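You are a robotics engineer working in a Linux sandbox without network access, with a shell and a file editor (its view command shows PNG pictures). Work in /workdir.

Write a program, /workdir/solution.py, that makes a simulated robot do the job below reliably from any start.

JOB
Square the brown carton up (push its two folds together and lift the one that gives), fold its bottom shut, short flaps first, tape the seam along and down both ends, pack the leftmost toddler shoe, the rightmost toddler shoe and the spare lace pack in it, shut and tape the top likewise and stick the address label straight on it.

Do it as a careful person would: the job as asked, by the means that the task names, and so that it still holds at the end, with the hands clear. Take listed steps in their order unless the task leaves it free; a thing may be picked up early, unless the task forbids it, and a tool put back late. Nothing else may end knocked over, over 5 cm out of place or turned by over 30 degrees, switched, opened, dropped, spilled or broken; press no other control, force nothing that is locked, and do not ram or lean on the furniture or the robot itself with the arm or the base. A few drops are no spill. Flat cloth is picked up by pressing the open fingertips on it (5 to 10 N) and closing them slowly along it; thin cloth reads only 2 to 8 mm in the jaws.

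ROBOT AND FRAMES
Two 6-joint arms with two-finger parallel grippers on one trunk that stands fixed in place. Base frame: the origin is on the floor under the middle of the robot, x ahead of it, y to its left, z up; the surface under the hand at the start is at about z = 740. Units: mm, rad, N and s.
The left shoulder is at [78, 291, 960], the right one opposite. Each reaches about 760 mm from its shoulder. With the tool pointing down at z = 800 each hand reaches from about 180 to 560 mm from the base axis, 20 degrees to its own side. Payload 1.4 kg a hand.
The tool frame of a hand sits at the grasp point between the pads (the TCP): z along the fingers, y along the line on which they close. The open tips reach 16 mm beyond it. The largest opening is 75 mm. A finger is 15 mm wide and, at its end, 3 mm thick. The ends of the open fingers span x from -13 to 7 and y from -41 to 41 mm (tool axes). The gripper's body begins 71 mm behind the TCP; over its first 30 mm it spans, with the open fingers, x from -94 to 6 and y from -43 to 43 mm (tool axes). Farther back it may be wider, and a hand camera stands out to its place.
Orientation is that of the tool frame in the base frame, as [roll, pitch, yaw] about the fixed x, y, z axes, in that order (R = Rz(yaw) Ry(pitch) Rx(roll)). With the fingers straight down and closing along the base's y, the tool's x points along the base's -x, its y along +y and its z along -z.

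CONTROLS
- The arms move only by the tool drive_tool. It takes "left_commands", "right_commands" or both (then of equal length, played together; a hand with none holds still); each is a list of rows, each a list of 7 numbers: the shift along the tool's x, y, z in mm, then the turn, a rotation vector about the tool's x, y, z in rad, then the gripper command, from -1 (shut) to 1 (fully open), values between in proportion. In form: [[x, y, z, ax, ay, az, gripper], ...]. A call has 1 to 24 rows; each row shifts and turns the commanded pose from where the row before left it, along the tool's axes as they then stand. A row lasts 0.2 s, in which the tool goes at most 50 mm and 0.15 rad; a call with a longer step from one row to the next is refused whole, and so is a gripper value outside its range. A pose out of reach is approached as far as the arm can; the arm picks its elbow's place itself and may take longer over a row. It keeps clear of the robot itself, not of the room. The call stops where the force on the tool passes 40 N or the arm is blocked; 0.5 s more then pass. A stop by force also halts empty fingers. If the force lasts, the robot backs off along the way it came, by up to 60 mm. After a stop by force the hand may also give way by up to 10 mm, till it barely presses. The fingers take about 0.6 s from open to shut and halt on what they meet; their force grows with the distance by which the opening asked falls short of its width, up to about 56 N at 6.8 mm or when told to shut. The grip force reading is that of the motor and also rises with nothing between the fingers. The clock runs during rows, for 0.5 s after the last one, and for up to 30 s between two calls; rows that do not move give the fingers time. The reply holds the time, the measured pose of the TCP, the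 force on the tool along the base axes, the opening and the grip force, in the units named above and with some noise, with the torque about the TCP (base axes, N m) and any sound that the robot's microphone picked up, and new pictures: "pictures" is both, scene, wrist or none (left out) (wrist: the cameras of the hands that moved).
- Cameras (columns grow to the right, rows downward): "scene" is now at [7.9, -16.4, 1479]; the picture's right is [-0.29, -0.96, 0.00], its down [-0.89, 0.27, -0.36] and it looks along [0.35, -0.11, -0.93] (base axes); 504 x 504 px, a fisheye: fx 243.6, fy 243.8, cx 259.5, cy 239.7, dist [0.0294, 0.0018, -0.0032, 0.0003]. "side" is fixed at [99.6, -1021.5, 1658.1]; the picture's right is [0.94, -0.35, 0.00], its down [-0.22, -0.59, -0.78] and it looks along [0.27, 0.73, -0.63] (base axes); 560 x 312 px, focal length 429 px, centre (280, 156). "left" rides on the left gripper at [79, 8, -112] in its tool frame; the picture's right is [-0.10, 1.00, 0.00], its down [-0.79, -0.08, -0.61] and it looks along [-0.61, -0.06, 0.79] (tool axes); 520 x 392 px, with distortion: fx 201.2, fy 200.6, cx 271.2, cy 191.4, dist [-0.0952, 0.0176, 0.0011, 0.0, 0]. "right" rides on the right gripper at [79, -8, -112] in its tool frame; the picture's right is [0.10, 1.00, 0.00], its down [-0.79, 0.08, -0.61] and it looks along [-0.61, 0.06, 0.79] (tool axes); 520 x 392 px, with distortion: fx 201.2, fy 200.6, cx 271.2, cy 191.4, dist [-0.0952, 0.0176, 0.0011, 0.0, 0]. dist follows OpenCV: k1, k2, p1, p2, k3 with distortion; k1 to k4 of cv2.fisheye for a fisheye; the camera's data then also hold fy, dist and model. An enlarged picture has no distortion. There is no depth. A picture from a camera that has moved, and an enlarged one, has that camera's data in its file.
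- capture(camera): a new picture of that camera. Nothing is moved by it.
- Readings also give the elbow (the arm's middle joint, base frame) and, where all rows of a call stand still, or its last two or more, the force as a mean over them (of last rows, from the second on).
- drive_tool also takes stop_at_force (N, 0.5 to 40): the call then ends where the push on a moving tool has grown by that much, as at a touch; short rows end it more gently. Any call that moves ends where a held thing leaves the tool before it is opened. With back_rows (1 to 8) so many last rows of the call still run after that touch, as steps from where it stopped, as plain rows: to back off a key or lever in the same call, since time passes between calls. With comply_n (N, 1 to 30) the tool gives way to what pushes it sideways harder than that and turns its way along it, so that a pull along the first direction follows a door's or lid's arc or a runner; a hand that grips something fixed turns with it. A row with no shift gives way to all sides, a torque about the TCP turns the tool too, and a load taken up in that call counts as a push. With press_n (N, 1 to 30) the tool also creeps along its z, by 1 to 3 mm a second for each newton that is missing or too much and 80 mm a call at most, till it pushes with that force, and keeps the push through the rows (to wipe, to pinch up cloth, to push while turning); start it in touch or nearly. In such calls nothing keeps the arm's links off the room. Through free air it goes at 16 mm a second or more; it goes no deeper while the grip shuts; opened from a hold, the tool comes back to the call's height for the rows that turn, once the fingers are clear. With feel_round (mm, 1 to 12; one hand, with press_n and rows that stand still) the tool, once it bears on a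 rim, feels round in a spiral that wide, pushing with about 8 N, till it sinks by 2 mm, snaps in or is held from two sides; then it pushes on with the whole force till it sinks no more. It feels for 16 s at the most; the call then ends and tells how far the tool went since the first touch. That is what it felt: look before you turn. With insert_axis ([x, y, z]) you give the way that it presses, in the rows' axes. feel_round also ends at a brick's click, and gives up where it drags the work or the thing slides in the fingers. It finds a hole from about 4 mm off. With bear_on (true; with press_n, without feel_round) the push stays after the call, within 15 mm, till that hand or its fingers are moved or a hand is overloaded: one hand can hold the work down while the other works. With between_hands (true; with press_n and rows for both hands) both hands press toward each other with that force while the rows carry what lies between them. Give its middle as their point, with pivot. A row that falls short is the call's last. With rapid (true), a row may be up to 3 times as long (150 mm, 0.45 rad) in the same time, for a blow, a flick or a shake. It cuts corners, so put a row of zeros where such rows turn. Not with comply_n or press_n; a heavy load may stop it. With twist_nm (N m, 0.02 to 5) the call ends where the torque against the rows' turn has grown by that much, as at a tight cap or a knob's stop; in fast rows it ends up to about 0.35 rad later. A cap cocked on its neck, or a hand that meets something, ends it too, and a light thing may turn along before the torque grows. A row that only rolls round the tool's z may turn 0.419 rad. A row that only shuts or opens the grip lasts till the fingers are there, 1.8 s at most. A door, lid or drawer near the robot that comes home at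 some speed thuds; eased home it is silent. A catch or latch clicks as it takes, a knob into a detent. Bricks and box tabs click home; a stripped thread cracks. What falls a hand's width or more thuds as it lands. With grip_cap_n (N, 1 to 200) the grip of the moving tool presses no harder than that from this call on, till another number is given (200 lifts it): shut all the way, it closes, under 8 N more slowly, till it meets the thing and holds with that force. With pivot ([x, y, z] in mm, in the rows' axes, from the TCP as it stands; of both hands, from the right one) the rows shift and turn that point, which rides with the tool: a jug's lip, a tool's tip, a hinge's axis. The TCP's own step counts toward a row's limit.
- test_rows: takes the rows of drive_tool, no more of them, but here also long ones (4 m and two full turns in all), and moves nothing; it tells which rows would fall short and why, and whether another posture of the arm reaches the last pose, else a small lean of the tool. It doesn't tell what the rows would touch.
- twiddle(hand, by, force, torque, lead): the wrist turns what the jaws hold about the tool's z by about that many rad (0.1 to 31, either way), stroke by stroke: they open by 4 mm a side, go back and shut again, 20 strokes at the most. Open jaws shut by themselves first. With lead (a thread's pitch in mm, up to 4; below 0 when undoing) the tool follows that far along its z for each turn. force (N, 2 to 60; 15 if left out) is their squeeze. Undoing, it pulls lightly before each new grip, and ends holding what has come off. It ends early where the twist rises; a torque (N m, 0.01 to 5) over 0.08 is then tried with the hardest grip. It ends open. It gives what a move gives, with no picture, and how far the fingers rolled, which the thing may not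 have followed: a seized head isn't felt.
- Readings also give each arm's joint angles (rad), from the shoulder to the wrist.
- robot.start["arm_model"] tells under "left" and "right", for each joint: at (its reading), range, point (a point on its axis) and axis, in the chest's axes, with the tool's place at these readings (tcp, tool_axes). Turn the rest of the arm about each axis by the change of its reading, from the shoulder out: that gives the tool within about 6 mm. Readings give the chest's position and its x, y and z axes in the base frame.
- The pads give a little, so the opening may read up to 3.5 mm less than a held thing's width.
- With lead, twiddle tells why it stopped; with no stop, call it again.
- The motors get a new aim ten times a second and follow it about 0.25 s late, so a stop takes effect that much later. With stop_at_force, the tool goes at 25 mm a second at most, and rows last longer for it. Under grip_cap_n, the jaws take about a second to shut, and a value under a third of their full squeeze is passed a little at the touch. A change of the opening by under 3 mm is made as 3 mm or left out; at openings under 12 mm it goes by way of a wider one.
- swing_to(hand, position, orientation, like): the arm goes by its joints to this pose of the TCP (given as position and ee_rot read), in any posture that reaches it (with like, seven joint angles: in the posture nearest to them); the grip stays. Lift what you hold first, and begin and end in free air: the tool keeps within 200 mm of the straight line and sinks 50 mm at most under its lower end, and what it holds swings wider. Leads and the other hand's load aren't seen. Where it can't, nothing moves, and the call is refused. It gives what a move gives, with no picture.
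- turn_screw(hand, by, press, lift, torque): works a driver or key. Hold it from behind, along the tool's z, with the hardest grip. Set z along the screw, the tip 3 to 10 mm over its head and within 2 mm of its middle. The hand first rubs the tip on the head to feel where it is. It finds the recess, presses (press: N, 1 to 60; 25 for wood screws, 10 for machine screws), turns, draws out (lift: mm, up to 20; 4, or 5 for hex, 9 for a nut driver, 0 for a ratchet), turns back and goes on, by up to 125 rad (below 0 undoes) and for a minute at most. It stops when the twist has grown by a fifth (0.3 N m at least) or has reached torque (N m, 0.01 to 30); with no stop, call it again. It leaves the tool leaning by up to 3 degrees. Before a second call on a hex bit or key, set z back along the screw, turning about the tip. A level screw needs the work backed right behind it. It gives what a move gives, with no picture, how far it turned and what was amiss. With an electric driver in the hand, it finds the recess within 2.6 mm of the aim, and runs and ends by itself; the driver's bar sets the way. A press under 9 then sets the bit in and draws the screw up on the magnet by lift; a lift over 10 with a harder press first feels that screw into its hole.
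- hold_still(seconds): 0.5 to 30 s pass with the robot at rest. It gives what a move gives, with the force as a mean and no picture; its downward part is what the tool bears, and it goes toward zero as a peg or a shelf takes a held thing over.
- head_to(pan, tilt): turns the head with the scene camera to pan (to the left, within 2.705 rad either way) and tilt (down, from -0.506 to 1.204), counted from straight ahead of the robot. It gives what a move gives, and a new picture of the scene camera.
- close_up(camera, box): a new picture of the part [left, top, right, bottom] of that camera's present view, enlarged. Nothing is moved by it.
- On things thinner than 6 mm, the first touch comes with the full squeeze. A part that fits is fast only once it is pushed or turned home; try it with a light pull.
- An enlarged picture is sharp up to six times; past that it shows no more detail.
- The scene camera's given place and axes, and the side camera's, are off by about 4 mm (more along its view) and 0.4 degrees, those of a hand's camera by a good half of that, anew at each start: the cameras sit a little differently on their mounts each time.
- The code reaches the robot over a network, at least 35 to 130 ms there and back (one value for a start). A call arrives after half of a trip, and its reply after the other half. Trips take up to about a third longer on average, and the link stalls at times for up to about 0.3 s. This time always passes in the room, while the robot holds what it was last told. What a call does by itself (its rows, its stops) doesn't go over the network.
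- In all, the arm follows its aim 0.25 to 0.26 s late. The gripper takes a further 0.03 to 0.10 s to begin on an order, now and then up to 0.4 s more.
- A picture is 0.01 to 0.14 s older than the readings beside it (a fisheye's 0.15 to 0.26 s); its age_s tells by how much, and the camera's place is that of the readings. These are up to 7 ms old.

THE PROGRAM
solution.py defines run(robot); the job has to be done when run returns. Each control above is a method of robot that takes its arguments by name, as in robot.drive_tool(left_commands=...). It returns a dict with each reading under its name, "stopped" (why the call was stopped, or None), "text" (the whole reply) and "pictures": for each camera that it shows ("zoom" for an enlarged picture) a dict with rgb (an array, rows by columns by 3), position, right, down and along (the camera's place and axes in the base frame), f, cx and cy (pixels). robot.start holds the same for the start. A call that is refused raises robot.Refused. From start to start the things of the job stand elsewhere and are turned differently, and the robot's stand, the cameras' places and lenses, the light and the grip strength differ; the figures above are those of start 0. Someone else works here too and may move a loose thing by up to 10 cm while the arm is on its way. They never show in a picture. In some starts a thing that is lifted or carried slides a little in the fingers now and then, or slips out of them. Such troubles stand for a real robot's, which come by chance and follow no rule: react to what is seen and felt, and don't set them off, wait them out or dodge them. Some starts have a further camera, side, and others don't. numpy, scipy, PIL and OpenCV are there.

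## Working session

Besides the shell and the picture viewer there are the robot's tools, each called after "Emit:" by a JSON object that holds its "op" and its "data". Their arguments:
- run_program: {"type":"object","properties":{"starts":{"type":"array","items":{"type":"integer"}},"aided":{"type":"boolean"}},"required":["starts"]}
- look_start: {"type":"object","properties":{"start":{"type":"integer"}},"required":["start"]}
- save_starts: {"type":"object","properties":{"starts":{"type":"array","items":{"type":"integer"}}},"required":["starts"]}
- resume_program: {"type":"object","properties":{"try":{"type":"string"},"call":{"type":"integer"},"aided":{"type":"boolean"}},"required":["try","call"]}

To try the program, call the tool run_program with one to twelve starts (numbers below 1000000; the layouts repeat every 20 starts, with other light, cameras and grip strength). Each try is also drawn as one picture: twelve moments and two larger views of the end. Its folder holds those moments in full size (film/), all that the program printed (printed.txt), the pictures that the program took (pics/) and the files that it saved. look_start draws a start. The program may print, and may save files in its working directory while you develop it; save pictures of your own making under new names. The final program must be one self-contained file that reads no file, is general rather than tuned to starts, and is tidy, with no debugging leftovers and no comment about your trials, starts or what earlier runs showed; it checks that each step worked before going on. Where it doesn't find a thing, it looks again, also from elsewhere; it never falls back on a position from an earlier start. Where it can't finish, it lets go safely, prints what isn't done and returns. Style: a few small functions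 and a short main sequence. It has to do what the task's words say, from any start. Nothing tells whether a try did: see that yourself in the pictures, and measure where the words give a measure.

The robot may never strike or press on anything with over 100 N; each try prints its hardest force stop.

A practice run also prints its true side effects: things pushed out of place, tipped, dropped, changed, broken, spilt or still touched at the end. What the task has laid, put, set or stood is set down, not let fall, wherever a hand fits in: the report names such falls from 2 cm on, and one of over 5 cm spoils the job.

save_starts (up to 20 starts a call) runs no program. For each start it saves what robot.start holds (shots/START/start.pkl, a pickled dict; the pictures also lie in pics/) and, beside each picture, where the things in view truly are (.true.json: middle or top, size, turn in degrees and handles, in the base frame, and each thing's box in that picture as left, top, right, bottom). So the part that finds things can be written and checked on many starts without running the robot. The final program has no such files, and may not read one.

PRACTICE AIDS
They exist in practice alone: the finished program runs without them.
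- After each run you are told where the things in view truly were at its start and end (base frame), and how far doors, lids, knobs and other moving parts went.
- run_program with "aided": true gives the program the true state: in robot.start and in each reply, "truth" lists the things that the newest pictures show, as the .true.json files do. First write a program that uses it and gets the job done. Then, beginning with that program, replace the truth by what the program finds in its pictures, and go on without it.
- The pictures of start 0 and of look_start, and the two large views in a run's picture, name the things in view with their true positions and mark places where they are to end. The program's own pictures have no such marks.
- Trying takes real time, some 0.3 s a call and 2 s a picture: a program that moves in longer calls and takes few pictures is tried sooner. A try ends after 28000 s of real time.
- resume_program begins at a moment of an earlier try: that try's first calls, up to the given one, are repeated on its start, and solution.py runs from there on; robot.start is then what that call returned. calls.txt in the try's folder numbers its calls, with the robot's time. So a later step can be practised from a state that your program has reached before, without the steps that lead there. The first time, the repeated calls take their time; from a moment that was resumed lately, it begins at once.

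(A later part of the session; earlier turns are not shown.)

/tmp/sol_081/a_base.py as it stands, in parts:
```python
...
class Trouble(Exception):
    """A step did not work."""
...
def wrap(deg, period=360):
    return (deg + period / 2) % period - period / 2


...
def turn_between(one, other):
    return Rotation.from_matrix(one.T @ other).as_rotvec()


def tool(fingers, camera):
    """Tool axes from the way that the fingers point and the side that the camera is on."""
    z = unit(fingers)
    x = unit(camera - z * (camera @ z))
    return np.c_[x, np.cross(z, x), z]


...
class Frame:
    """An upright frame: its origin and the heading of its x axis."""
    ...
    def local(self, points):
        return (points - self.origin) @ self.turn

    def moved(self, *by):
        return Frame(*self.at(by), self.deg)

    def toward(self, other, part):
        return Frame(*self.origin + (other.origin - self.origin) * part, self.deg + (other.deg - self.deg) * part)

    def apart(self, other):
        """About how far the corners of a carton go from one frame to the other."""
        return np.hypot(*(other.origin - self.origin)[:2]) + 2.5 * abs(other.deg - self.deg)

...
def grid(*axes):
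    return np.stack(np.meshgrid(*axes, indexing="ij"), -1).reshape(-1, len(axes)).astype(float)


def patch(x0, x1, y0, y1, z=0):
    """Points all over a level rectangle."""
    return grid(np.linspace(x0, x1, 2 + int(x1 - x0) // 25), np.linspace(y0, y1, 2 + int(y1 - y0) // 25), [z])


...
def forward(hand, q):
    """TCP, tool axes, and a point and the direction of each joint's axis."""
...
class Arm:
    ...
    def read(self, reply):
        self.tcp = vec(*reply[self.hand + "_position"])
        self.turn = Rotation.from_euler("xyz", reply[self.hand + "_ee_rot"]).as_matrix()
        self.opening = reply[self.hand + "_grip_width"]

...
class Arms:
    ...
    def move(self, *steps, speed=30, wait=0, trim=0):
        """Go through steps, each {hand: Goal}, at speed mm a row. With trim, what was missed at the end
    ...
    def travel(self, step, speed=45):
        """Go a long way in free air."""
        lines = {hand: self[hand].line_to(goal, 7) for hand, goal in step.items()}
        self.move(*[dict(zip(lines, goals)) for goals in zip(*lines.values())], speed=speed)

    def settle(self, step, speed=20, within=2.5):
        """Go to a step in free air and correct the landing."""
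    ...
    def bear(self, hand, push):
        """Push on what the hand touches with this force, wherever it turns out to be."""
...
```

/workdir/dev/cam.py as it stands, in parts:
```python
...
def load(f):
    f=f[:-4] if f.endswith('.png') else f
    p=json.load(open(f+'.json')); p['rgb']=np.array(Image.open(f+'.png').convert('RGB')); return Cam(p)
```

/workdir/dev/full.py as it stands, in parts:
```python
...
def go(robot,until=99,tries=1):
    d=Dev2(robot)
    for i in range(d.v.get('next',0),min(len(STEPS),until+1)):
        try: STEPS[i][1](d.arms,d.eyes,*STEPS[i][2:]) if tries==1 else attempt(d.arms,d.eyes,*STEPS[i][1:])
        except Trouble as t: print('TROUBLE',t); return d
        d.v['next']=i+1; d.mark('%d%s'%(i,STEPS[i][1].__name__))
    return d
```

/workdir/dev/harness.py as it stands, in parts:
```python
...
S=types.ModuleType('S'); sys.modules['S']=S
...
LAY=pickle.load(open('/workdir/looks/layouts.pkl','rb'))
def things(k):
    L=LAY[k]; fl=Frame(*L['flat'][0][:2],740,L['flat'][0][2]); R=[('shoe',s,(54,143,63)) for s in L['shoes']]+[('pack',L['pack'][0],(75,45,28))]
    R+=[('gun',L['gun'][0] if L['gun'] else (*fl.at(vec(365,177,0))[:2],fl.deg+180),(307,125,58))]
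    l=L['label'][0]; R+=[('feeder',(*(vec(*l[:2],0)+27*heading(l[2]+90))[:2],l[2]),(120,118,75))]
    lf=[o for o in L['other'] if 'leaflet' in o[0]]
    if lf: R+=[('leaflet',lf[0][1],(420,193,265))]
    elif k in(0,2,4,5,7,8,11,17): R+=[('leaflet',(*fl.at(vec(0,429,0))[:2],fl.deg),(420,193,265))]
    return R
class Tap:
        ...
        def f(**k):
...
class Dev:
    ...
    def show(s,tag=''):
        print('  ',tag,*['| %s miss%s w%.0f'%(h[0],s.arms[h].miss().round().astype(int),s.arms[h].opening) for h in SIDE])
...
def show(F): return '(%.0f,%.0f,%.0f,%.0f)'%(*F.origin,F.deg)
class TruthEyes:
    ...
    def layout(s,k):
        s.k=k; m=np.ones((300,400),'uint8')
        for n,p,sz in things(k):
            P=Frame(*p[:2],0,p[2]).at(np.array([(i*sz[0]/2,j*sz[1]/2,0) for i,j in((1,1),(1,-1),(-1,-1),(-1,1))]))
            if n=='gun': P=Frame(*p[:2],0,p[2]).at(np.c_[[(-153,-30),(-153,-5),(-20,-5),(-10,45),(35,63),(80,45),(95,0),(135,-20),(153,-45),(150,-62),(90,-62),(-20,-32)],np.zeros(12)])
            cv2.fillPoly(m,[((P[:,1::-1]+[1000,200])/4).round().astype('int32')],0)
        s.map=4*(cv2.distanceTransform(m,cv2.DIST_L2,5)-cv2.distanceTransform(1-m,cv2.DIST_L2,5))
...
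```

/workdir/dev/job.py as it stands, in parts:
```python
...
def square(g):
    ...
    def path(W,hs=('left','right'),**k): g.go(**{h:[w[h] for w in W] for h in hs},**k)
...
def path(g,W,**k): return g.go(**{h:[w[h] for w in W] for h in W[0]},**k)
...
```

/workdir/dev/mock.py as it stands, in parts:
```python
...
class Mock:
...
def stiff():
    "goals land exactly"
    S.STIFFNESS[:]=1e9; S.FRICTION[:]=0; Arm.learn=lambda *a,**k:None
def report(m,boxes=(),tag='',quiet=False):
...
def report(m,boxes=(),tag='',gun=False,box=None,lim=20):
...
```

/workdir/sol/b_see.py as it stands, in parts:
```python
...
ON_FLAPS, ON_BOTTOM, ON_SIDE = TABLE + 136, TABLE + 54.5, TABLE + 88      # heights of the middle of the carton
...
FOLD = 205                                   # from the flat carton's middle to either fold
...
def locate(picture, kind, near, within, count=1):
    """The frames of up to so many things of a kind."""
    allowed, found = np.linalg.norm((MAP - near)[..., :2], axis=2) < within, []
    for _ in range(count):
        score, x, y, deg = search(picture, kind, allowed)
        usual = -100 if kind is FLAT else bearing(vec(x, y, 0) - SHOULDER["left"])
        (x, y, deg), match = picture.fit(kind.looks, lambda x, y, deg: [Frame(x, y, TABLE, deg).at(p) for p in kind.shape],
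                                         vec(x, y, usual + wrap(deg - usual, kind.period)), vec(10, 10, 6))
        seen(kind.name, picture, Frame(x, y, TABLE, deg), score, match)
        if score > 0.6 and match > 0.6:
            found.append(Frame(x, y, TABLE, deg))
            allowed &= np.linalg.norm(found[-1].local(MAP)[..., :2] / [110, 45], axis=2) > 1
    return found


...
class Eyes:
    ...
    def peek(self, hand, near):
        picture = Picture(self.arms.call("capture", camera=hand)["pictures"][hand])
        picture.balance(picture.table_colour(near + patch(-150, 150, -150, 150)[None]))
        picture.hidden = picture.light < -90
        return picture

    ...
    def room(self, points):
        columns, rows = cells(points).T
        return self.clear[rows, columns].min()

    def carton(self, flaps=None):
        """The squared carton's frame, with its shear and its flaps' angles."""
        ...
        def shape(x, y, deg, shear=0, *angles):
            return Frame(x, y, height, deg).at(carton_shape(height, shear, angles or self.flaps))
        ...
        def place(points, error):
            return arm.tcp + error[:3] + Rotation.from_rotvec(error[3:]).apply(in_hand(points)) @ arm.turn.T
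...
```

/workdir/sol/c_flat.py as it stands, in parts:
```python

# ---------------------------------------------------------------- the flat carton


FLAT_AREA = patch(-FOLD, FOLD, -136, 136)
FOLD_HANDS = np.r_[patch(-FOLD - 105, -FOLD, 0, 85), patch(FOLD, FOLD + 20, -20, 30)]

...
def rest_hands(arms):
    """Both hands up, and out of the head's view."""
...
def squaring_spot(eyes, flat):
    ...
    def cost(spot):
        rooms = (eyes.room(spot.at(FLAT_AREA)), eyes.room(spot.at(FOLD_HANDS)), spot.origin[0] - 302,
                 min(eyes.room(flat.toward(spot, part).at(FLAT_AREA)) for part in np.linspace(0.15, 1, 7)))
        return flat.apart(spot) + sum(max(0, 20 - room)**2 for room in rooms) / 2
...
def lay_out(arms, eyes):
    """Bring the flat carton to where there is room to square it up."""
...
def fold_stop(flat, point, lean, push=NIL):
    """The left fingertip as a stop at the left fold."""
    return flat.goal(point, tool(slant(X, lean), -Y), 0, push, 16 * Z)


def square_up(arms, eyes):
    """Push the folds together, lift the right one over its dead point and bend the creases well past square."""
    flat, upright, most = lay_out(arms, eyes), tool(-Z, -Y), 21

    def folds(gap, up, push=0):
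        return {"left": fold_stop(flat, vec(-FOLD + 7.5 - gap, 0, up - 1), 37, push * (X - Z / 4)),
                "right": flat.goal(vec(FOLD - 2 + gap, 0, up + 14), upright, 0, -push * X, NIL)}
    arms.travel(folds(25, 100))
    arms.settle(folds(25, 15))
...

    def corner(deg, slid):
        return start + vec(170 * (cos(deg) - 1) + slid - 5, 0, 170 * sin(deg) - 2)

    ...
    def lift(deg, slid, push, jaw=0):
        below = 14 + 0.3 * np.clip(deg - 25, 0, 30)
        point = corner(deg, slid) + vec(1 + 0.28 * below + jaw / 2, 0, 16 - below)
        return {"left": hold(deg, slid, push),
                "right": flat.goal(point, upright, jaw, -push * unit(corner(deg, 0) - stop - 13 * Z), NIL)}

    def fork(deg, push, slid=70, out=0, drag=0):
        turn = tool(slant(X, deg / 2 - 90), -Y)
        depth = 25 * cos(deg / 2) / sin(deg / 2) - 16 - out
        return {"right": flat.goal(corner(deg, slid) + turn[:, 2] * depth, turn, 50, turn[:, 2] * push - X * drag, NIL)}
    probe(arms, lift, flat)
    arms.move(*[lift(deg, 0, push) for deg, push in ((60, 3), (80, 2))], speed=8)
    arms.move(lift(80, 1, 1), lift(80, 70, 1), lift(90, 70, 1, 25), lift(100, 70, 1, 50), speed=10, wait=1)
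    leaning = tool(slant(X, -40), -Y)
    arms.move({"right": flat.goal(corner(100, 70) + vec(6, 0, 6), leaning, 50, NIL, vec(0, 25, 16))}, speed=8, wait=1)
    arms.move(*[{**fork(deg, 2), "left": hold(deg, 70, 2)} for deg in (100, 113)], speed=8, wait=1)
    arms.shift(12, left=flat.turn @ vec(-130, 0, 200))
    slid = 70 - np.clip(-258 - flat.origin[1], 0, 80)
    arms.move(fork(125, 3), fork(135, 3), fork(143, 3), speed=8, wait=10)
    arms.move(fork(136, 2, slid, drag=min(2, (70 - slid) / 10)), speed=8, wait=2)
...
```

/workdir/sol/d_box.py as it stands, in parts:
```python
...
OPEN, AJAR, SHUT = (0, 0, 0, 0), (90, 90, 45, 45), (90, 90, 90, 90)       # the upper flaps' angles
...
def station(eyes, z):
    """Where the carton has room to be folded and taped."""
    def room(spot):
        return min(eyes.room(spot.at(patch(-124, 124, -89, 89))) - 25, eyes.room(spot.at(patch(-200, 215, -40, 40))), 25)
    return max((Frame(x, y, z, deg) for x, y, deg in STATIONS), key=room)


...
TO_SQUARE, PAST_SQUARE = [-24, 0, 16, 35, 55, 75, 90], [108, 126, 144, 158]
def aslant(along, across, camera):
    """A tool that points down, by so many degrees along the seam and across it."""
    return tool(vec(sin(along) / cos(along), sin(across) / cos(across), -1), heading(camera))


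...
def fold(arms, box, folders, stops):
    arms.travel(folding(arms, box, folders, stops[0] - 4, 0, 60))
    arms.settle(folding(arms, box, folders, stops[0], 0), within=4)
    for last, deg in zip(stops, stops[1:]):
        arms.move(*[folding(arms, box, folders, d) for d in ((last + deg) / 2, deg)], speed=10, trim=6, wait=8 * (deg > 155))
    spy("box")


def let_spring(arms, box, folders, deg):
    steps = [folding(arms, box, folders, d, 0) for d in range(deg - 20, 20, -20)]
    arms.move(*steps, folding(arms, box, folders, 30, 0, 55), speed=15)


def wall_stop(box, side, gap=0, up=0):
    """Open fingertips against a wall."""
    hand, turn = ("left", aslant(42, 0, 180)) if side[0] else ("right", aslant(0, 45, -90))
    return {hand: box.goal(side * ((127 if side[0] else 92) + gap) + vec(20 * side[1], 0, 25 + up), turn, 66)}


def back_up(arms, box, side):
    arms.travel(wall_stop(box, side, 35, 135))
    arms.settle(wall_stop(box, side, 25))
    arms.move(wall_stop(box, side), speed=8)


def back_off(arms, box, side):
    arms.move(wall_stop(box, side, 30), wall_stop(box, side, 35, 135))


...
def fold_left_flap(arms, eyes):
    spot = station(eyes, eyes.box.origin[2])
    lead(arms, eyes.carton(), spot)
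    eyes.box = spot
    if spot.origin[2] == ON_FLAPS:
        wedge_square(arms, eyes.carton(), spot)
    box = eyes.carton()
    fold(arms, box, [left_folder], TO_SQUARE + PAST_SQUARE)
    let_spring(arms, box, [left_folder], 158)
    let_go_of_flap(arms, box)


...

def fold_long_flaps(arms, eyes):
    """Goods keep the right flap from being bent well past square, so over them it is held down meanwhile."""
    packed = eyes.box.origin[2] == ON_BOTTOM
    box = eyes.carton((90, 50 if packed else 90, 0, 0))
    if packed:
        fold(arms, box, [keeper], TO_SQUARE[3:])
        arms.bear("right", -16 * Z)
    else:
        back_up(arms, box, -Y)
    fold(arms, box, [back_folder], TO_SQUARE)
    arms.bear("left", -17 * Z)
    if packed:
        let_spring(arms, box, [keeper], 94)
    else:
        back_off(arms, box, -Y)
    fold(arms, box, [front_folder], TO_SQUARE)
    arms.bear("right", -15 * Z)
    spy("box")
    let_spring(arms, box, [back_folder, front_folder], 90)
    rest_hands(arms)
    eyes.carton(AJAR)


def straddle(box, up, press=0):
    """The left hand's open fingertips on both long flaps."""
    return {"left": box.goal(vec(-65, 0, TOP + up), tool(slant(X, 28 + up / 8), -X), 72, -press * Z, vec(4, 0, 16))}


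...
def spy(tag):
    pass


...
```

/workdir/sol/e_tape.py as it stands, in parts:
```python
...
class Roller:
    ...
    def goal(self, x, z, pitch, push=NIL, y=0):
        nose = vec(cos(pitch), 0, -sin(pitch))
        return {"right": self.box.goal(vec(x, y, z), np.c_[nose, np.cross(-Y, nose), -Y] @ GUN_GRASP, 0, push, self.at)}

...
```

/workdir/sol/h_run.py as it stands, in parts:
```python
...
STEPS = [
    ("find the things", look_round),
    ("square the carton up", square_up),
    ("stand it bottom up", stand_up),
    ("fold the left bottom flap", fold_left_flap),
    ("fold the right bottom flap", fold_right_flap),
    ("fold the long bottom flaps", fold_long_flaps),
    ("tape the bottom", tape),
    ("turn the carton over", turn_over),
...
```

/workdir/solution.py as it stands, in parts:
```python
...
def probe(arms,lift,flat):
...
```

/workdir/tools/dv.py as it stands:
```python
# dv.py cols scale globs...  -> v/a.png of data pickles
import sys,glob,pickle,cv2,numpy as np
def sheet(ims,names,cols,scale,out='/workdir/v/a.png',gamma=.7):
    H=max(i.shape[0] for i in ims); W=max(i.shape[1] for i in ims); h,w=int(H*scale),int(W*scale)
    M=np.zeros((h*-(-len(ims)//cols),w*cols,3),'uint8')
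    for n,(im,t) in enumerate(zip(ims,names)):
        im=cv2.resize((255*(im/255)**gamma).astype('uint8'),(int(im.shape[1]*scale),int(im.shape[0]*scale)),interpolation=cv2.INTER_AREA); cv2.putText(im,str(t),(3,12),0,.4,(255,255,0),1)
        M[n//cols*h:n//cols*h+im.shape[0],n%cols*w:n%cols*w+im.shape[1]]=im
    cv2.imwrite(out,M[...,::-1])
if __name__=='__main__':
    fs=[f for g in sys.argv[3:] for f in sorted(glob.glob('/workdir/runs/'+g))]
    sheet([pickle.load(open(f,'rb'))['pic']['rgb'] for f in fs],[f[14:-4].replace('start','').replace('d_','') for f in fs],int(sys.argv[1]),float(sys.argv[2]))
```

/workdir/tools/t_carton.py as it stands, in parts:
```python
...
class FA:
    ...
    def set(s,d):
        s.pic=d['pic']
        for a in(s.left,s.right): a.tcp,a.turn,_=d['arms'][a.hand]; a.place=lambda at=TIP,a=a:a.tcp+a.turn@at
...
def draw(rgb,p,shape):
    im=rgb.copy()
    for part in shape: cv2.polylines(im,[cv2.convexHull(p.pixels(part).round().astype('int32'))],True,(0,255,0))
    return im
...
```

View /workdir/v/a.png

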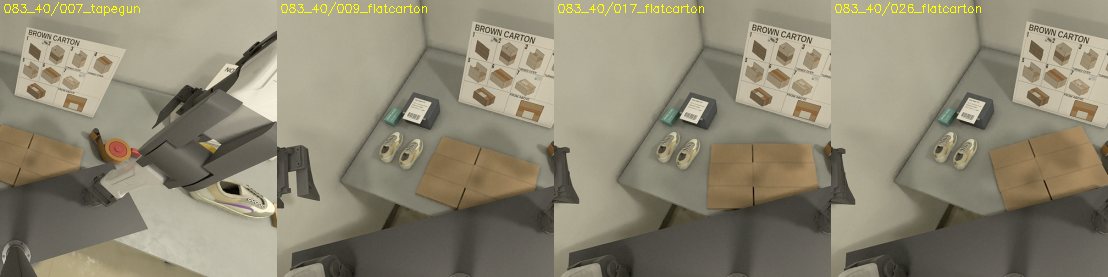

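```bash
cd /workdir; cat tools/t_spot.py; cat dev/mock.py; cat dev/col.py; cat tools/t_flat.py
```

```text
import sys; sys.path.insert(0,'/workdir/dev')
from mock import *
for k in range(20):
    e=TruthEyes(None); e.layout(k); f=Frame(*LAY[k]['flat'][0][:2],740,LAY[k]['flat'][0][2]); o=[]
    def rooms(spot): return (e.room(spot.at(FLAT)), e.room(spot.at(FOLD_HANDS)), min(e.room(f.toward(spot, part).at(FLAT)) for part in np.linspace(0.15, 1, 7)))
    for x0,psi in((312,-90),(336,-90),(352,-90),(336,-100),(345,-110)):
        s=min((Frame(x,y,740,psi) for x,y in grid(range(x0,401,8),range(-370,-60,8))),key=lambda s:f.apart(s)+sum(max(0,20-r)**2 for r in rooms(s))/2)
        o+=['%d,%d:%4d%4d%4d |'%(*s.origin[:2],*rooms(s))]
    print('%2d'%k,*o)
"ideal robot: records every Goal passed to Arm.aim and checks sphere clearances"
from harness import *
import col
NEED=np.full(64,30.); NEED[55:60]=(40,45,65,65,55)
class Refused(Exception): pass
class Mock:
    Refused=Refused
    def __init__(s):
        s.P={h:(vec(295,157*k,1000),HANGING.copy()) for h,k in SIDE.items()}; s.jaw={h:75. for h in SIDE}; s.n=0; s.rows=0; s.log=[]; s.start=s.reply()
    def reply(s):
        r=dict(time=0,text='',stopped=None,pictures={})
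        for h,(p,R) in s.P.items(): r.update({h+'_position':p.tolist(),h+'_ee_rot':Rotation.from_matrix(R).as_euler('xyz').tolist(),h+'_grip_width':s.jaw[h]})
        return r
    def head_to(s,**k): return s.reply()
    def drive_tool(s,pictures=None,**k):
        s.n+=1; C={h:k[h+'_commands'] for h in SIDE if h+'_commands' in k}; n=len(next(iter(C.values()))); s.rows+=n
        for i in range(n):
            for h,c in C.items():
                r=np.array(c[i]); p,R=s.P[h]; assert np.linalg.norm(r[:3])<=50 and np.linalg.norm(r[3:6])<=.15 and abs(r[6])<=1,r
                s.P[h]=(p+R@r[:3],R@Rotation.from_rotvec(r[3:6]).as_matrix()); s.jaw[h]=(r[6]+1)*37.5
            s.log.append((s.n,dict(s.P),dict(s.jaw)))
        return s.reply()
def balls(h,p,R,o):
    B=col.balls(o); P=p+B[:,:3]@R.T; J=forward(h,inverse(h,p,R))[2]; t=np.linspace(0,1,6)[:,None]
    return np.r_[P,J[1]+(J[2]-J[1])*t,J[2]+(J[3]-J[2])*t,[(J[3]+J[4])/2]],np.r_[B[:,3],[42]*6,[40]*6,35]
def stiff():
    "goals land exactly"
    S.STIFFNESS[:]=1e9; S.FRICTION[:]=0; Arm.learn=lambda *a,**k:None
def report(m,boxes=(),tag='',quiet=False):
    W={}
    def low(k,v,n):
        if v<W.get(k,(999,))[0]: W[k]=(v,n)
    for n,P,J in m.log:
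        B={h:balls(h,*P[h],J[h]) for h in SIDE}; L=B['left']
        low('hands',col.apart((L[0],L[1]+NEED[-len(L[1]):]),B['right']),n)
        for h in SIDE:
            q=inverse(h,*P[h]); low('q'+h[0],100*min((q-LOW).min(),(HIGH-q).min()),n)
            low('mast',col.apart(B[h],col.MAST)-35,n); low('plate',col.gap((B[h][0][:-13],B[h][1][:-13]),col.PLATE),n)
            for name,p,sz in boxes: low(name,col.gap(B[h],(vec(*p[:2],740+sz[2]/2),spin(Z,p[2]),np.array(sz)/2)),n)
    if not quiet: print(tag,' '.join('%s %d@%d'%(k,*v) for k,v in W.items() if v[0]<25),'| calls',m.n,'rows',m.rows)
    m.log=[]; return W
def gunballs(p,R):
    G=R@GUN_GRASP.T; return col.gun_spheres(p+R@in_hand(ROLLER),G)
def wedge(Sp,p):
    "gap to the leaning leaflet"
    L=Frame(*p[:2],740,p[2]).local(Sp[0]); n=unit(vec(0,-265,150)); d=np.maximum.reduce([(L-vec(0,-96,0))@n,abs(L[:,0])-210,L[:,2]-265]); return (d-Sp[1]).min()
def report(m,boxes=(),tag='',gun=False,box=None,lim=20):
    W={}
    def low(k,v,n):
        if v<W.get(k,(999,))[0]: W[k]=(v,n-m.log[0][0])
    for n,P,J in m.log:
        B={h:balls(h,*P[h],J[h]) for h in SIDE}; L=B['left']
        low('hands',col.apart((L[0],L[1]+NEED[-len(L[1]):]),B['right']),n)
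        for h in SIDE: q=inverse(h,*P[h]); low('q'+h[0],100*min((q-LOW).min(),(HIGH-q).min())+13.5,n)
        if gun: B['gun']=gunballs(*P['right']); low('gun-left',col.apart(L,B['gun']),n); low('gun-table',(B['gun'][0][:,2]-B['gun'][1]).min()-740,n)
        for h,Sp in B.items():
            low('mast',col.apart(Sp,col.MAST)-35,n); low('plate',col.gap(Sp if h=='gun' else (Sp[0][:-13],Sp[1][:-13]),col.PLATE),n)
            for name,p,sz in boxes: low(h[0]+'-'+name,wedge(Sp,p) if name=='leaflet' else col.gap(Sp,(vec(*p[:2],740+sz[2]/2),spin(Z,p[2]),np.array(sz)/2)),n)
    print(tag,' '.join('%s %d@%d'%(k,*v) for k,v in W.items() if v[0]<lim))
    m.log=[]; return W
from rig import *
def balls(o=0):
    B=[]
    for z,x,r in((13,-3,3),(5,2,4),(5,-12,4),(-10,0,6),(-10,-25,6),(-30,-3,9),(-30,-25,9),(-30,-43,9),(-55,-7,13),(-55,-35,13),(-55,-62,13)):
        B+=[(x,s*min(o/2+r*.7,43-r),z,r) for s in(1,-1)]
    B+=[(x,y,-86,15) for x in(-9,-32,-56,-79) for y in(-28,0,28)]
    B+=[(x,y,z,6) for x in(0,-44,-88) for y in(-38,38) for z in(-77,-96)]
    B+=[(-44,0,-125,32),(-44,0,-166,38),(79,0,-114,22),(45,0,-120,8),(15,0,-125,8)]
    return np.array(B,float)
def spheres(h,p,R,o=0,arm=True):
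    B=balls(o); P=p+B[:,:3]@R.T; r=B[:,3]; q=ik(h,p,R)
    if arm and q is not None:
        J=fk(h,q,True)[2]; t=np.linspace(0,1,6)[:,None]
        P=np.r_[P,J[1]+(J[2]-J[1])*t,J[2]+(J[3]-J[2])*t,[(J[3]+J[4])/2]]; r=np.r_[r,[42]*6,[40]*6,35]
    return P,r
def gap(S,box):
    c,A,half=box; d=np.abs((S[0]-c)@A)-half
    return float((np.linalg.norm(np.maximum(d,0),axis=1)+np.minimum(d.max(1),0)-S[1]).min())
def apart(S,T): return float((np.linalg.norm(S[0][:,None]-T[0],axis=2)-S[1][:,None]-T[1]).min())
def flapbox(c,a,side,ang):
    "flap on top of a standing carton with wall centre c; side: outward unit vector"
    short=abs(side@a)>.7; H=c+side*(120 if short else 85)+Z*(46.6 if short else 51); k=np.radians(ang)
    d=Z*np.cos(k)-side*np.sin(k); n=side*np.cos(k)+Z*np.sin(k)
    return H+d*43+n*1.75,np.c_[d,n,np.cross(d,n)],V(43,1.75,82 if short else 118)
def wallbox(c,a,side):
    short=abs(side@a)>.7
    return c+side*(121.75 if short else 86.75),np.c_[Z,side,np.cross(Z,side)],V(46.6 if short else 51,1.75,88 if short else 123)
PLATE=(V(45,0,835),np.eye(3),V(115,430,25))
def gun_spheres(roller,G):
    B=np.array([(x,-17.5,0,14) for x in range(-145,-20,25)]+[(35+30*np.cos(t),10+30*np.sin(t),0,30) for t in np.arange(6)*1.047]+[(100,-35,0,26),(141,-50,15,12),(141,-50,-15,12)],float)
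    return roller+(B[:,:3]-V(141,-50,0))@G.T,B[:,3]
def join(*S): return np.concatenate([s[0] for s in S]),np.concatenate([s[1] for s in S])
MAST=(np.array([(-35,0,z) for z in range(860,1450,40)],float),np.full(15,20.))
import sys; sys.path.insert(0,'/workdir/dev')
from mock import *
stiff()
for k in (0,2,5,8,10,13,16,18,19):
    m=Mock(); arms=Arms(m); e=TruthEyes(None); e.layout(k); f=Frame(*LAY[k]['flat'][0][:2],740,LAY[k]['flat'][0][2]); rest_hands(arms); s=squaring_spot(e,f)
    while f.apart(s)>1:
        g=f.toward(s,1/np.ceil(f.apart(s)/130)); slide_flat(arms,f,g); rest_hands(arms); f=g
    T=[t for t in things(k) if t[0]!='leaflet']
    report(m,T,'%d drag'%k); square_up(arms,f); rest_hands(arms); report(m,T,'   square')
```

```bash
cd /workdir; cat > tools/t_spot.py <<'E'
import sys; sys.path.insert(0,'/workdir/dev')
from mock import *
LH=patch(-FOLD - 100, -FOLD, 0, 85); RH=patch(FOLD, FOLD + 20, -12, 40)
for k in range(20):
    e=TruthEyes(None); e.layout(k); f=Frame(*LAY[k]['flat'][0][:2],740,LAY[k]['flat'][0][2]); o=[]
    def rooms(spot): return (e.room(spot.at(FLAT_AREA)), e.room(spot.at(LH)),e.room(spot.at(RH)), min(e.room(f.toward(spot, part).at(FLAT_AREA)) for part in np.linspace(0.15, 1, 7)),spot.at([FOLD+20,-100,0])[0]-165, spot.at([150,-136,0])[0]-160)
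    for psi in(-90,-98,-106):
        s=max((Frame(x,y,740,psi) for x,y in grid(range(300,421,8),range(-370,-60,8))),key=lambda s:min(25,*rooms(s))-f.apart(s)/100)
        o+=['%d,%d:%4d%4d%4d%4d%4d%4d |'%(*s.origin[:2],*rooms(s))]
    print('%2d %4d'%(k,f.deg),*o)
E
python tools/t_spot.py
```

```text
 0 -126 300,-162:   4   4  76   4  35   4 | 308,-234:  20  -8  -4  20  12  -7 | 324,-250:  -4 -14  -8  -4   0  -8 |
 1 -148 340,-210:  54  60  37  25  75  44 | 340,-194:  35  20  48  23  44  24 | 348,-242:  16   8  14  11  24  15 |
 2 -143 300,-298:  -8   8  35 -14  35   4 | 300,-298: -17 -16  51 -17   4 -15 | 316,-290: -19 -23  70 -19  -7 -16 |
 3 -102 316,-130:  39  24  40  24  51  20 | 316,-170:  16   4   4  16  20   0 | 340,-170:   8  -4   8   8  16   7 |
 4 -145 316,-234:  34  92  54  19  51  20 | 332,-242:  28  40  39  16  36  16 | 340,-234:  11   4  43   8  16   7 |
 5 -139 300,-322:   8  20  62   4  35   4 | 308,-322:  -8 -14  48  -8  12  -7 | 316,-290: -25 -25  79 -25  -7 -16 |
 6 -107 308,-234:  19   8  63  17  43  12 | 308,-282: -14 -11  20 -14  12  -7 | 316,-282:  -8 -14  20  -8  -7 -16 |
 7 -135 324,-234:  39  52  40  25  59  28 | 332,-210:  11  11  66  11  36  16 | 332,-274:  17  -5  -4  17   8   0 |
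 8 -149 308,-322:  25  40  57  12  43  12 | 324,-338:   5   4  48   5  28   8 | 324,-322:   5  -8  50   4   0  -8 |
 9 -142 324,-138:  80 132  76  24  59  28 | 332,-138:  49  91  78  17  36  16 | 340,-138:  31  47  77   8  16   7 |
10 -102 316,-82:  25  25  12  11  51  20 | 308,-82:  12  -4  25   8  12  -7 | 316,-66:  12 -21  56   8  -7 -16 |
11 -147 316,-298:  19  81  55  17  51  20 | 332,-298:  12  26  51   8  36  16 | 332,-266:  -4  -4  60  -4   8   0 |
12 -149 332,-98:  85 180  78  21  67  36 | 364,-138:  59 107  43  19  68  48 | 380,-154:  25  60  33  17  56  47 |
13  -75 332,-130:  16  16  72  16  67  36 | 340,-122:  16  12  95  12  44  24 | 348,-130:  25  16 118   4  24  15 |
14  -96 316,-170:  16  17  78  16  51  20 | 332,-162:  11   8  93  11  36  16 | 348,-162:  17  12 109  14  24  15 |
15 -110 324,-162:  52  26  32  52  59  28 | 340,-186:  16   8  11  16  44  24 | 340,-178:   8   8  16   8  16   7 |
16 -109 300,-202:  14   4  52   8  35   4 | 308,-234:  -4  -4  16  -4  12  -7 | 332,-258:   4  -5  -5  -5   8   0 |
17 -103 380,-202:  32  26  83  32 115  84 | 388,-202:  25  26 102  25  92  72 | 412,-202:  25  28 111  25  88  79 |
18  -80 308,-98:  31  -8  93  -8  43  12 | 308,-90:  54  -8 125  -8  12  -7 | 324,-90:  53  -8 142  -8   0  -8 |
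19 -120 396,-154:  16  -4  20  -4 131 100 | 356,-170:   8   4  31   4  60  40 | 380,-170:   4  -4  39   4  56  47 |
```

```bash
cd /workdir; ls runs/082_*/d_*gun*; python tools/dv.py 2 1 '082_start28/d_*gun*'; cat tools/t_carton.py; cat tools/t_box.py; tail -22 runs/082_start28/printed.txt
```

```text
runs/082_start23/d_007_tapegun.pkl
runs/082_start28/d_007_tapegun.pkl
runs/082_start28/d_009_tapegun.pkl
runs/082_start28/d_010_tapegun.pkl
runs/082_start28/d_175_tapegun.pkl
runs/082_start28/d_177_tapegun.pkl
runs/082_start35/d_007_tapegun.pkl
runs/082_start40/d_007_tapegun.pkl
import sys,time; sys.path[:0]=['/workdir/dev','/workdir/tools']
from harness import *
from dv import sheet
from PIL import Image
def loadpic(f):
    p=json.load(open(f[:-4]+'.json')); p['rgb']=np.array(Image.open(f).convert('RGB')); return p
class FA:
    def __init__(s,run):
        s.left,s.right=[types.SimpleNamespace(hand=h) for h in SIDE]; s.set(pickle.load(open(sorted(glob.glob(run+'/d_*'))[0],'rb')))
        s.pic=loadpic([f for f in sorted(glob.glob(run+'/pics/*_scene.png')) if '/000' not in f][0])
    def set(s,d):
        s.pic=d['pic']
        for a in(s.left,s.right): a.tcp,a.turn,_=d['arms'][a.hand]; a.place=lambda at=TIP,a=a:a.tcp+a.turn@at
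    def __getitem__(s,h): return getattr(s,h)
    def call(s,n,**k): return dict(pictures={c:s.pic for c in('scene','zoom','left','right')})
def draw(rgb,p,shape):
    im=rgb.copy()
    for part in shape: cv2.polylines(im,[cv2.convexHull(p.pixels(part).round().astype('int32'))],True,(0,255,0))
    return im
last={}
S.seen=lambda n,p,F,s,m:last.update(p=p,F=F,s=s,m=m)
if __name__=='__main__':
  ims=[];N=[]
  for run in sorted(glob.glob('/workdir/runs/'+sys.argv[1])):
    fs=sorted(glob.glob(run+'/d_*box*'))
    if not fs: continue
    A=FA(run); e=Eyes(A); print(run[14:],e.error*[1,1,1,57,57,57])
    for f in fs:
        d=pickle.load(open(f,'rb')); A.set(d); z=min((ON_SIDE,ON_FLAPS,ON_BOTTOM),key=lambda z:abs(z-d['c'][2])); T=Frame(*d['c'][:2],z,wrap(bearing(d['a'])+55,180)-55)
        now={t['name']:t.get('now') for t in d['truth']}; fl=[now.get('brown carton %s bottom flap'%n) for n in('left','right','back','front')]
        g=T.moved(40,-30,0); g=Frame(*g.origin,g.deg+8); t0=time.time(); e.carton(g,[0 if x is None else 45*round(x/45) for x in fl]); F=last['F']
        print(f[-11:-8],T.local(F.origin)[:2],'%.1f'%(F.deg-T.deg),'sh %.0f/%.0f'%(F.shear,np.degrees(np.arcsin(d['a']@d['b']))),F.flaps.round(),fl,'%.2f %.1fs'%(last['m'],time.time()-t0))
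        ims.append(draw(d['pic']['rgb'],last['p'],F.at(carton_shape(z,F.shear,F.flaps)))); N.append(f[-11:-8])
  sheet(ims[:12],N,4,.6)
import sys; sys.path.insert(0,'/workdir/dev')
from mock import *
_p=S.posture; worst={}
def post(h,g,*a):
    q=_p(h,g,*a); worst[h]=max(worst.get(h,0),round(np.degrees(np.linalg.norm(turn_between(g.turn,forward(h,q)[1]))))); return q
S.posture=post
stiff(); S.print=lambda *a,**k:None; Arm.strain=lambda s:NIL
for k in map(int,sys.argv[1:]):
  for z in(ON_FLAPS,ON_BOTTOM):
    m=Mock(); arms=Arms(m); e=TruthEyes(None); e.layout(k); e.carton=lambda b:b; rest_hands(arms); T=things(k); m.log=[]
    b=station(e,z); print(k,show(b)); P=z<800
    for name,fn in(('lead',lambda:lead(arms,b,b)),('short',lambda:fold_short_flaps(arms,e,b,P)),('long',lambda:fold_long_flaps(arms,b,P))):
        try: worst.clear(); fn(); report(m,T,'   '+name+str({h[0]:v for h,v in worst.items() if v>4}),lim=15)
        except Trouble as x: print('   ',name,x)
    > (387,-229,878,-56) th87 bb-8 lb161 rb-6
== 3fold_left_flap: call 104 t213
   box (384,-228,876,-57) th88 bb-8 lb103
    > (380,-224,876,-56) th88 bb-8 lb91 rb102
    > (383,-230,877,-55) th89 bb-8 bt4 lb164 rb157
== 4fold_right_flap: call 133 t256
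   box (374,-229,876,-57) th88 bb-8 lb103 rb104
    > (396,-219,876,-60) th88 bb90 bt5 lb96 rb90
   bear left 9 [ 7.  -3.3 -0.2]
    > (433,-208,874,-55) th88 bb90 bt18 fb6 ft-4 lb100 rb90
   bear right 13 [11.  -0.3  1.4]
    > (443,-201,873,-55) th88 bb90 bt18 ft-13 lb102 rb90
   box (438,-198,876,-55) th88 lb96 rb90
== 5fold_long_flaps: call 171 t311
   r tape gun err [-25.   6.   5.] 
   r tape gun err [-23.   7.   6.] 
    > (443,-195,876,-55) th88 bb90 bt11 lb96 rb90
   roller off -5 err 2 m0.65
   roller off -6 err 0 m0.66
   roller off 11 err 11 m0.75
   ! 239 right hand out of reach, approached as far as the arm can: row 3 (row 3: the arm would meet the other arm; short by 6.0 mm and 0.017 rad)
TROUBLE an arm fell short
```

View /workdir/v/a.png

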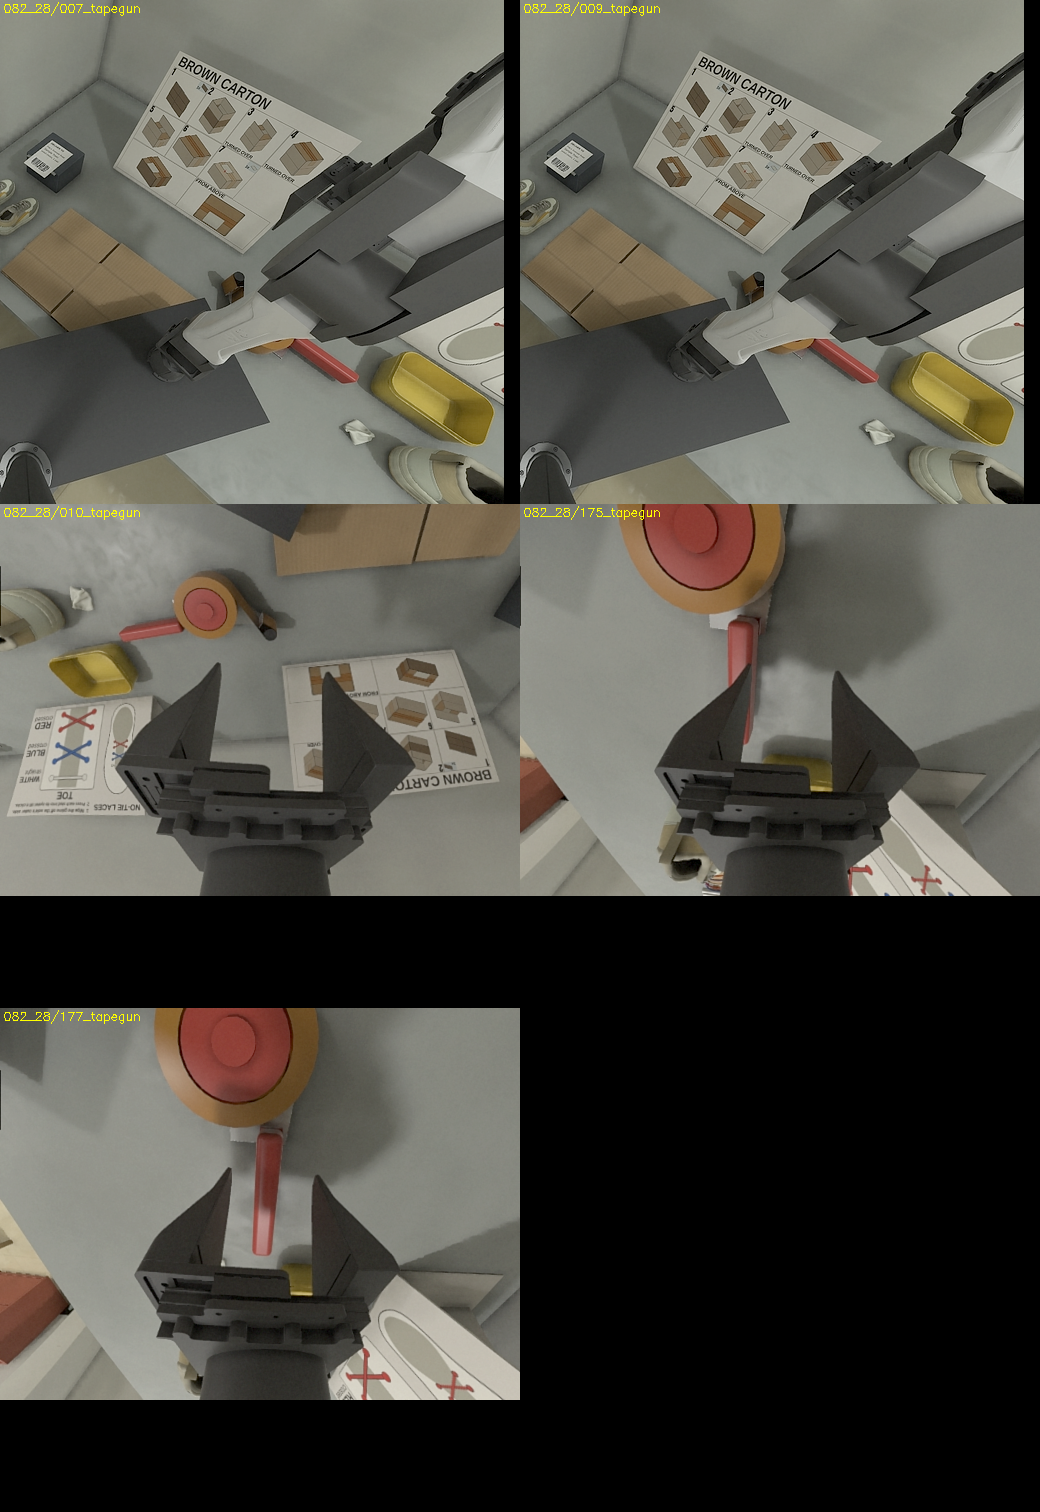

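```bash
cd /workdir; cat > tools/t_gun.py <<'E'
import sys; sys.path[:0]=['/workdir/dev','/workdir/tools']
from t_carton import *
ims=[]
for f in sorted(glob.glob('/workdir/runs/'+sys.argv[1])):
    d=pickle.load(open(f,'rb'))
    if d['pic']['rgb'].shape[0]!=392: continue
    A=FA(os.path.dirname(f)); e=Eyes(A); A.set(d); g=[t for t in d['truth'] if 'gun' in t['name']][0]; G=Frame(*g['centre'][:2],740,g['yaw']); print(g)
    if abs(wrap(G.deg-d['F'][3]))>90: G=Frame(*G.origin,G.deg+180)
    p=e.peek('right',G.origin); tcp=A.right.tcp
    sh=lambda *x:[tcp+Rotation.from_rotvec(x[3:]).inv().apply(G.at(q)-tcp-x[:3]) for q in GUN.shape]
    x,m=p.fit(like_red,sh,np.zeros(6),vec(8,8,8,.08,.08,.08),trust=30); x,m=p.fit(like_red,sh,x,vec(8,8,8,.08,.08,.08),trust=10)
    print('tcp in gun',G.local(tcp),'err',x[:3]@G.turn,np.degrees(x[3:])@G.turn,m)
    ims+=[draw(d['pic']['rgb'],p,sh(*x)),draw(d['pic']['rgb'],p,[Frame(*d['F']).at(q) for q in GUN.shape])]
sheet(ims,range(99),4,.6)
E
python tools/t_gun.py '082_start28/d_17*gun*'
```

```text
{'name': 'red tape gun', 'centre': [59.0, -609.0, 769.0], 'size': [307.0, 125.0, 58.0], 'yaw': 31.0, 'tilt': 0, 'foot_top_z': [740.0, 798.0], 'handles': [[-12.0, -672.0, 769.0]]}
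tcp in gun [-69.3 -63.3  93.8] err [15.8  0.8 -1. ] [-0.4 -3.8 -5.7] 0.8808467617718866
{'name': 'red tape gun', 'centre': [59.0, -609.0, 769.0], 'size': [307.0, 125.0, 58.0], 'yaw': 31.0, 'tilt': 0, 'foot_top_z': [740.0, 798.0], 'handles': [[-12.0, -672.0, 769.0]]}
tcp in gun [-72.4 -19.6  93.2] err [18.3  0.1 -6.1] [ 0.3 -3.8 -6. ] 0.8939728848536233
```

View /workdir/v/a.png

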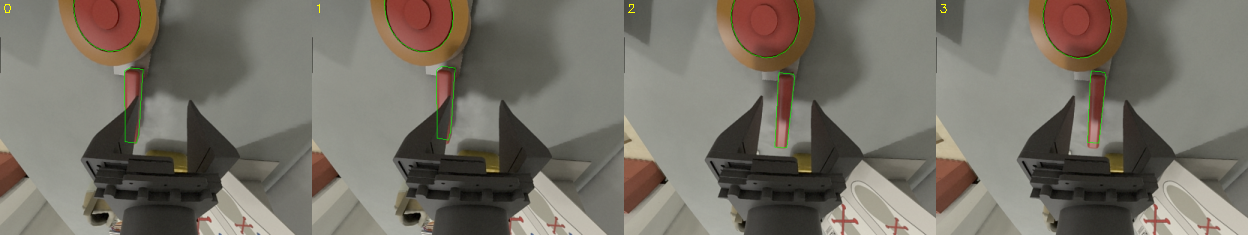

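```bash
cd /workdir; python - <<'E'
import re
p='sol/c_flat.py'; s=open(p).read()
s=s.replace('''FOLD_HANDS = np.r_[patch(-FOLD - 105, -FOLD, 0, 85), patch(FOLD, FOLD + 20, -20, 30)]''','''FOLD_HANDS = patch(-FOLD - 85, -FOLD, 0, 80), patch(FOLD, FOLD + 25, -15, 40)      # the room that they need''')
s=s.replace('''rooms = (eyes.room(spot.at(FLAT_AREA)), eyes.room(spot.at(FOLD_HANDS)), spot.origin[0] - 302,''','''rooms = (*[eyes.room(spot.at(area)) for area in (FLAT_AREA, *FOLD_HANDS)], spot.origin[0] - 302,''')
a=s.index('def square_up'); b=s.index('    def corner')
s=s[:a]+'''def clamp_folds(arms, flat):
    """Set a fingertip on the table beside each fold, and push the carton against the left one."""
    def tips(up, press, gap=16, push=0):
        return {"left": fold_stop(flat, vec(-FOLD - 8, 0, up), 37, push * X - press * Z),
                "right": flat.goal(vec(FOLD - 2 + gap, 0, up + 16), UPRIGHT, 0, -push * X - press * Z * 0.7, NIL)}
    arms.travel(tips(100, 0))
    arms.settle(tips(15, 0))
    arms.move(tips(0, 0), tips(0, 3.5), speed=5, wait=1)
    print("   table", flat.local(arms.left.place(16 * Z)), flat.local(arms.right.place(16 * Z)))
    arms.move(tips(0, 3.5, -22), tips(0, 3.5, -16, 9), speed=5, wait=2)
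    print("   clamp", flat.local(arms.left.place(16 * Z)), flat.local(arms.right.place(16 * Z)), span(arms))
    if abs(span(arms) - 2 * FOLD + 3) > 20:
        raise Trouble("the fingertips aren't at the folds")
    return flat.moved(-16, 0, 0)


def span(arms):
    return np.linalg.norm(arms.left.place(16 * Z) - arms.right.place(16 * Z))


def square_up(arms, eyes):
    """Push the folds together, lift the right one over its dead point and bend the creases well past square."""
    flat = clamp_folds(arms, lay_out(arms, eyes))
    stop, start, width = flat.local(arms.left.place(16 * Z)), flat.local(arms.right.tcp), span(arms)

'''+s[b:]
s=s.replace('point, upright, jaw','point, UPRIGHT, jaw')
s=s.replace('''    probe(arms, lift, flat)
''','''    for most in (16.5, 18.5, 20.5):
        arms.move(lift(8, 0, 12), lift(8, 0, most), speed=6, wait=7)
        arms.move(lift(15, 0, 12), lift(25, 0, 8), lift(40, 0, 5), speed=6)
        print("   span", most, span(arms) - width)
        if span(arms) < width - 10:
            break
    if not 10 < width - span(arms) < 42:
        raise Trouble("the carton doesn't open")
''')
s=s.replace('''FLAT_AREA = ''','''UPRIGHT = tool(-Z, -Y)
FLAT_AREA = ''',1).replace('flat carton\n\n\nUPRIGHT','flat carton\n\nUPRIGHT')
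open(p,'w').write(s)
p='sol/b_see.py'; s=open(p).read()
s=s.replace('if score > 0.6 and match > 0.6:','if score * match > 0.38:')
open(p,'w').write(s)
p='sol/d_box.py'; s=open(p).read()
a=s.index('def wall_stop'); b=s.index('def back_up')
s=s[:a]+'''def wall_stop(box, side, gap=0, up=0):
    """Fingertips against the left, the back or the front wall."""
    if side[0]:
        return {"left": box.goal(vec(-127 - gap, 0, 25 + up), aslant(42, 0, 180), 66)}
    if side[1] > 0:
        return {"left": box.goal(vec(12, 93 + gap, 27 + up), aslant(50, -45, 172), 0)}
    return {"right": box.goal(vec(20, -92 - gap, 25 + up), aslant(0, 45, -90), 66)}


'''+s[b:]
a=s.index('def fold_long_flaps'); b=s.index('def straddle')
s=s[:a]+'''def fold_long_flap(arms, eyes, folder, flaps):
    """The empty carton is too light to stay put, so the other hand backs it up."""
    box, (hand, side, *_) = eyes.carton(flaps), folder(0)
    back_up(arms, box, -side)
    fold(arms, box, [folder], TO_SQUARE)
    arms.bear(hand, -13 * Z)
    spy("box")
    let_spring(arms, box, [folder], 90)
    back_off(arms, box, -side)
    spy("box")


def fold_long_flaps(arms, eyes):
    """Goods keep the right flap from being bent well past square, so it is held down meanwhile."""
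    box = eyes.carton((90, 50, 0, 0))
    fold(arms, box, [keeper], TO_SQUARE[3:])
    arms.bear("right", -16 * Z)
    fold(arms, box, [back_folder], TO_SQUARE)
    arms.bear("left", -17 * Z)
    let_spring(arms, box, [keeper], 94)
    fold(arms, box, [front_folder], TO_SQUARE)
    arms.bear("right", -15 * Z)
    spy("box")
    let_spring(arms, box, [back_folder, front_folder], 90)


'''+s[b:]
open(p,'w').write(s)
p='sol/e_tape.py'; s=open(p).read()
s=s.replace('''    box = eyes.carton()
    gun = take_gun''','''    rest_hands(arms)
    box = eyes.carton(AJAR)
    gun = take_gun''')
open(p,'w').write(s)
p='sol/h_run.py'; s=open(p).read()
s=s.replace('''    ("fold the long bottom flaps", fold_long_flaps),
''','''    ("fold the back bottom flap", fold_long_flap, back_folder, (90, 90, 0, 0)),
    ("fold the front bottom flap", fold_long_flap, front_folder, (90, 90, 45, 0)),
''')
open(p,'w').write(s)
E
grep -n "20 \* side" sol/*.py
cat > tools/t_box.py <<'E'
import sys; sys.path.insert(0,'/workdir/dev')
from mock import *
_p=S.posture; worst={}
def post(h,g,*a):
    q=_p(h,g,*a); worst[h]=max(worst.get(h,0),round(np.degrees(np.linalg.norm(turn_between(g.turn,forward(h,q)[1]))))); return q
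S.posture=post
stiff(); S.print=lambda *a,**k:None; Arm.strain=lambda s:NIL; Arms.grip=lambda s,h,j,m=0:4
for k in map(int,sys.argv[2:]):
    m=Mock(); arms=Arms(m); e=TruthEyes(None); e.layout(k); e.carton=lambda f=0:e.box; rest_hands(arms); T=things(k); m.log=[]
    for i in map(int,sys.argv[1].split(',')):
        name,fn,*a=STEPS[i]; e.box=station(e,ON_BOTTOM if 'top' in name else ON_FLAPS)
        try: worst.clear(); fn(arms,e,*a); report(m,T,'%d %s '%(k,show(e.box))+name+str({h[0]:v for h,v in worst.items() if v>4}),lim=15)
        except Trouble as x: print('   ',name,x)
E
python tools/t_box.py 5,6,14 0 3 8 10
```

```text
0 (415,-150,876,-48) fold the back bottom flap{} 
0 (415,-150,876,-48) fold the front bottom flap{'l': 5} 
0 (415,-150,794,-48) fold the long top flaps{'l': 5} hands 1@30
3 (430,-180,876,-48) fold the back bottom flap{} 
3 (430,-180,876,-48) fold the front bottom flap{'l': 10} 
3 (430,-180,794,-48) fold the long top flaps{'l': 10} hands 1@30
8 (375,-255,876,-58) fold the back bottom flap{'l': 9} 
8 (375,-255,876,-58) fold the front bottom flap{'l': 17} 
8 (375,-255,794,-58) fold the long top flaps{'l': 17} hands 1@30
10 (455,-105,876,-41) fold the back bottom flap{} 
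10 (455,-105,876,-41) fold the front bottom flap{} 
10 (455,-105,794,-41) fold the long top flaps{'r': 6} hands 1@30
```

```bash
cd /workdir; cat > solution.py <<'E'
import sys; sys.path.insert(0,'/workdir/dev')
from full import *
def run(robot): go(robot)
E
```

```text
(no output)
```

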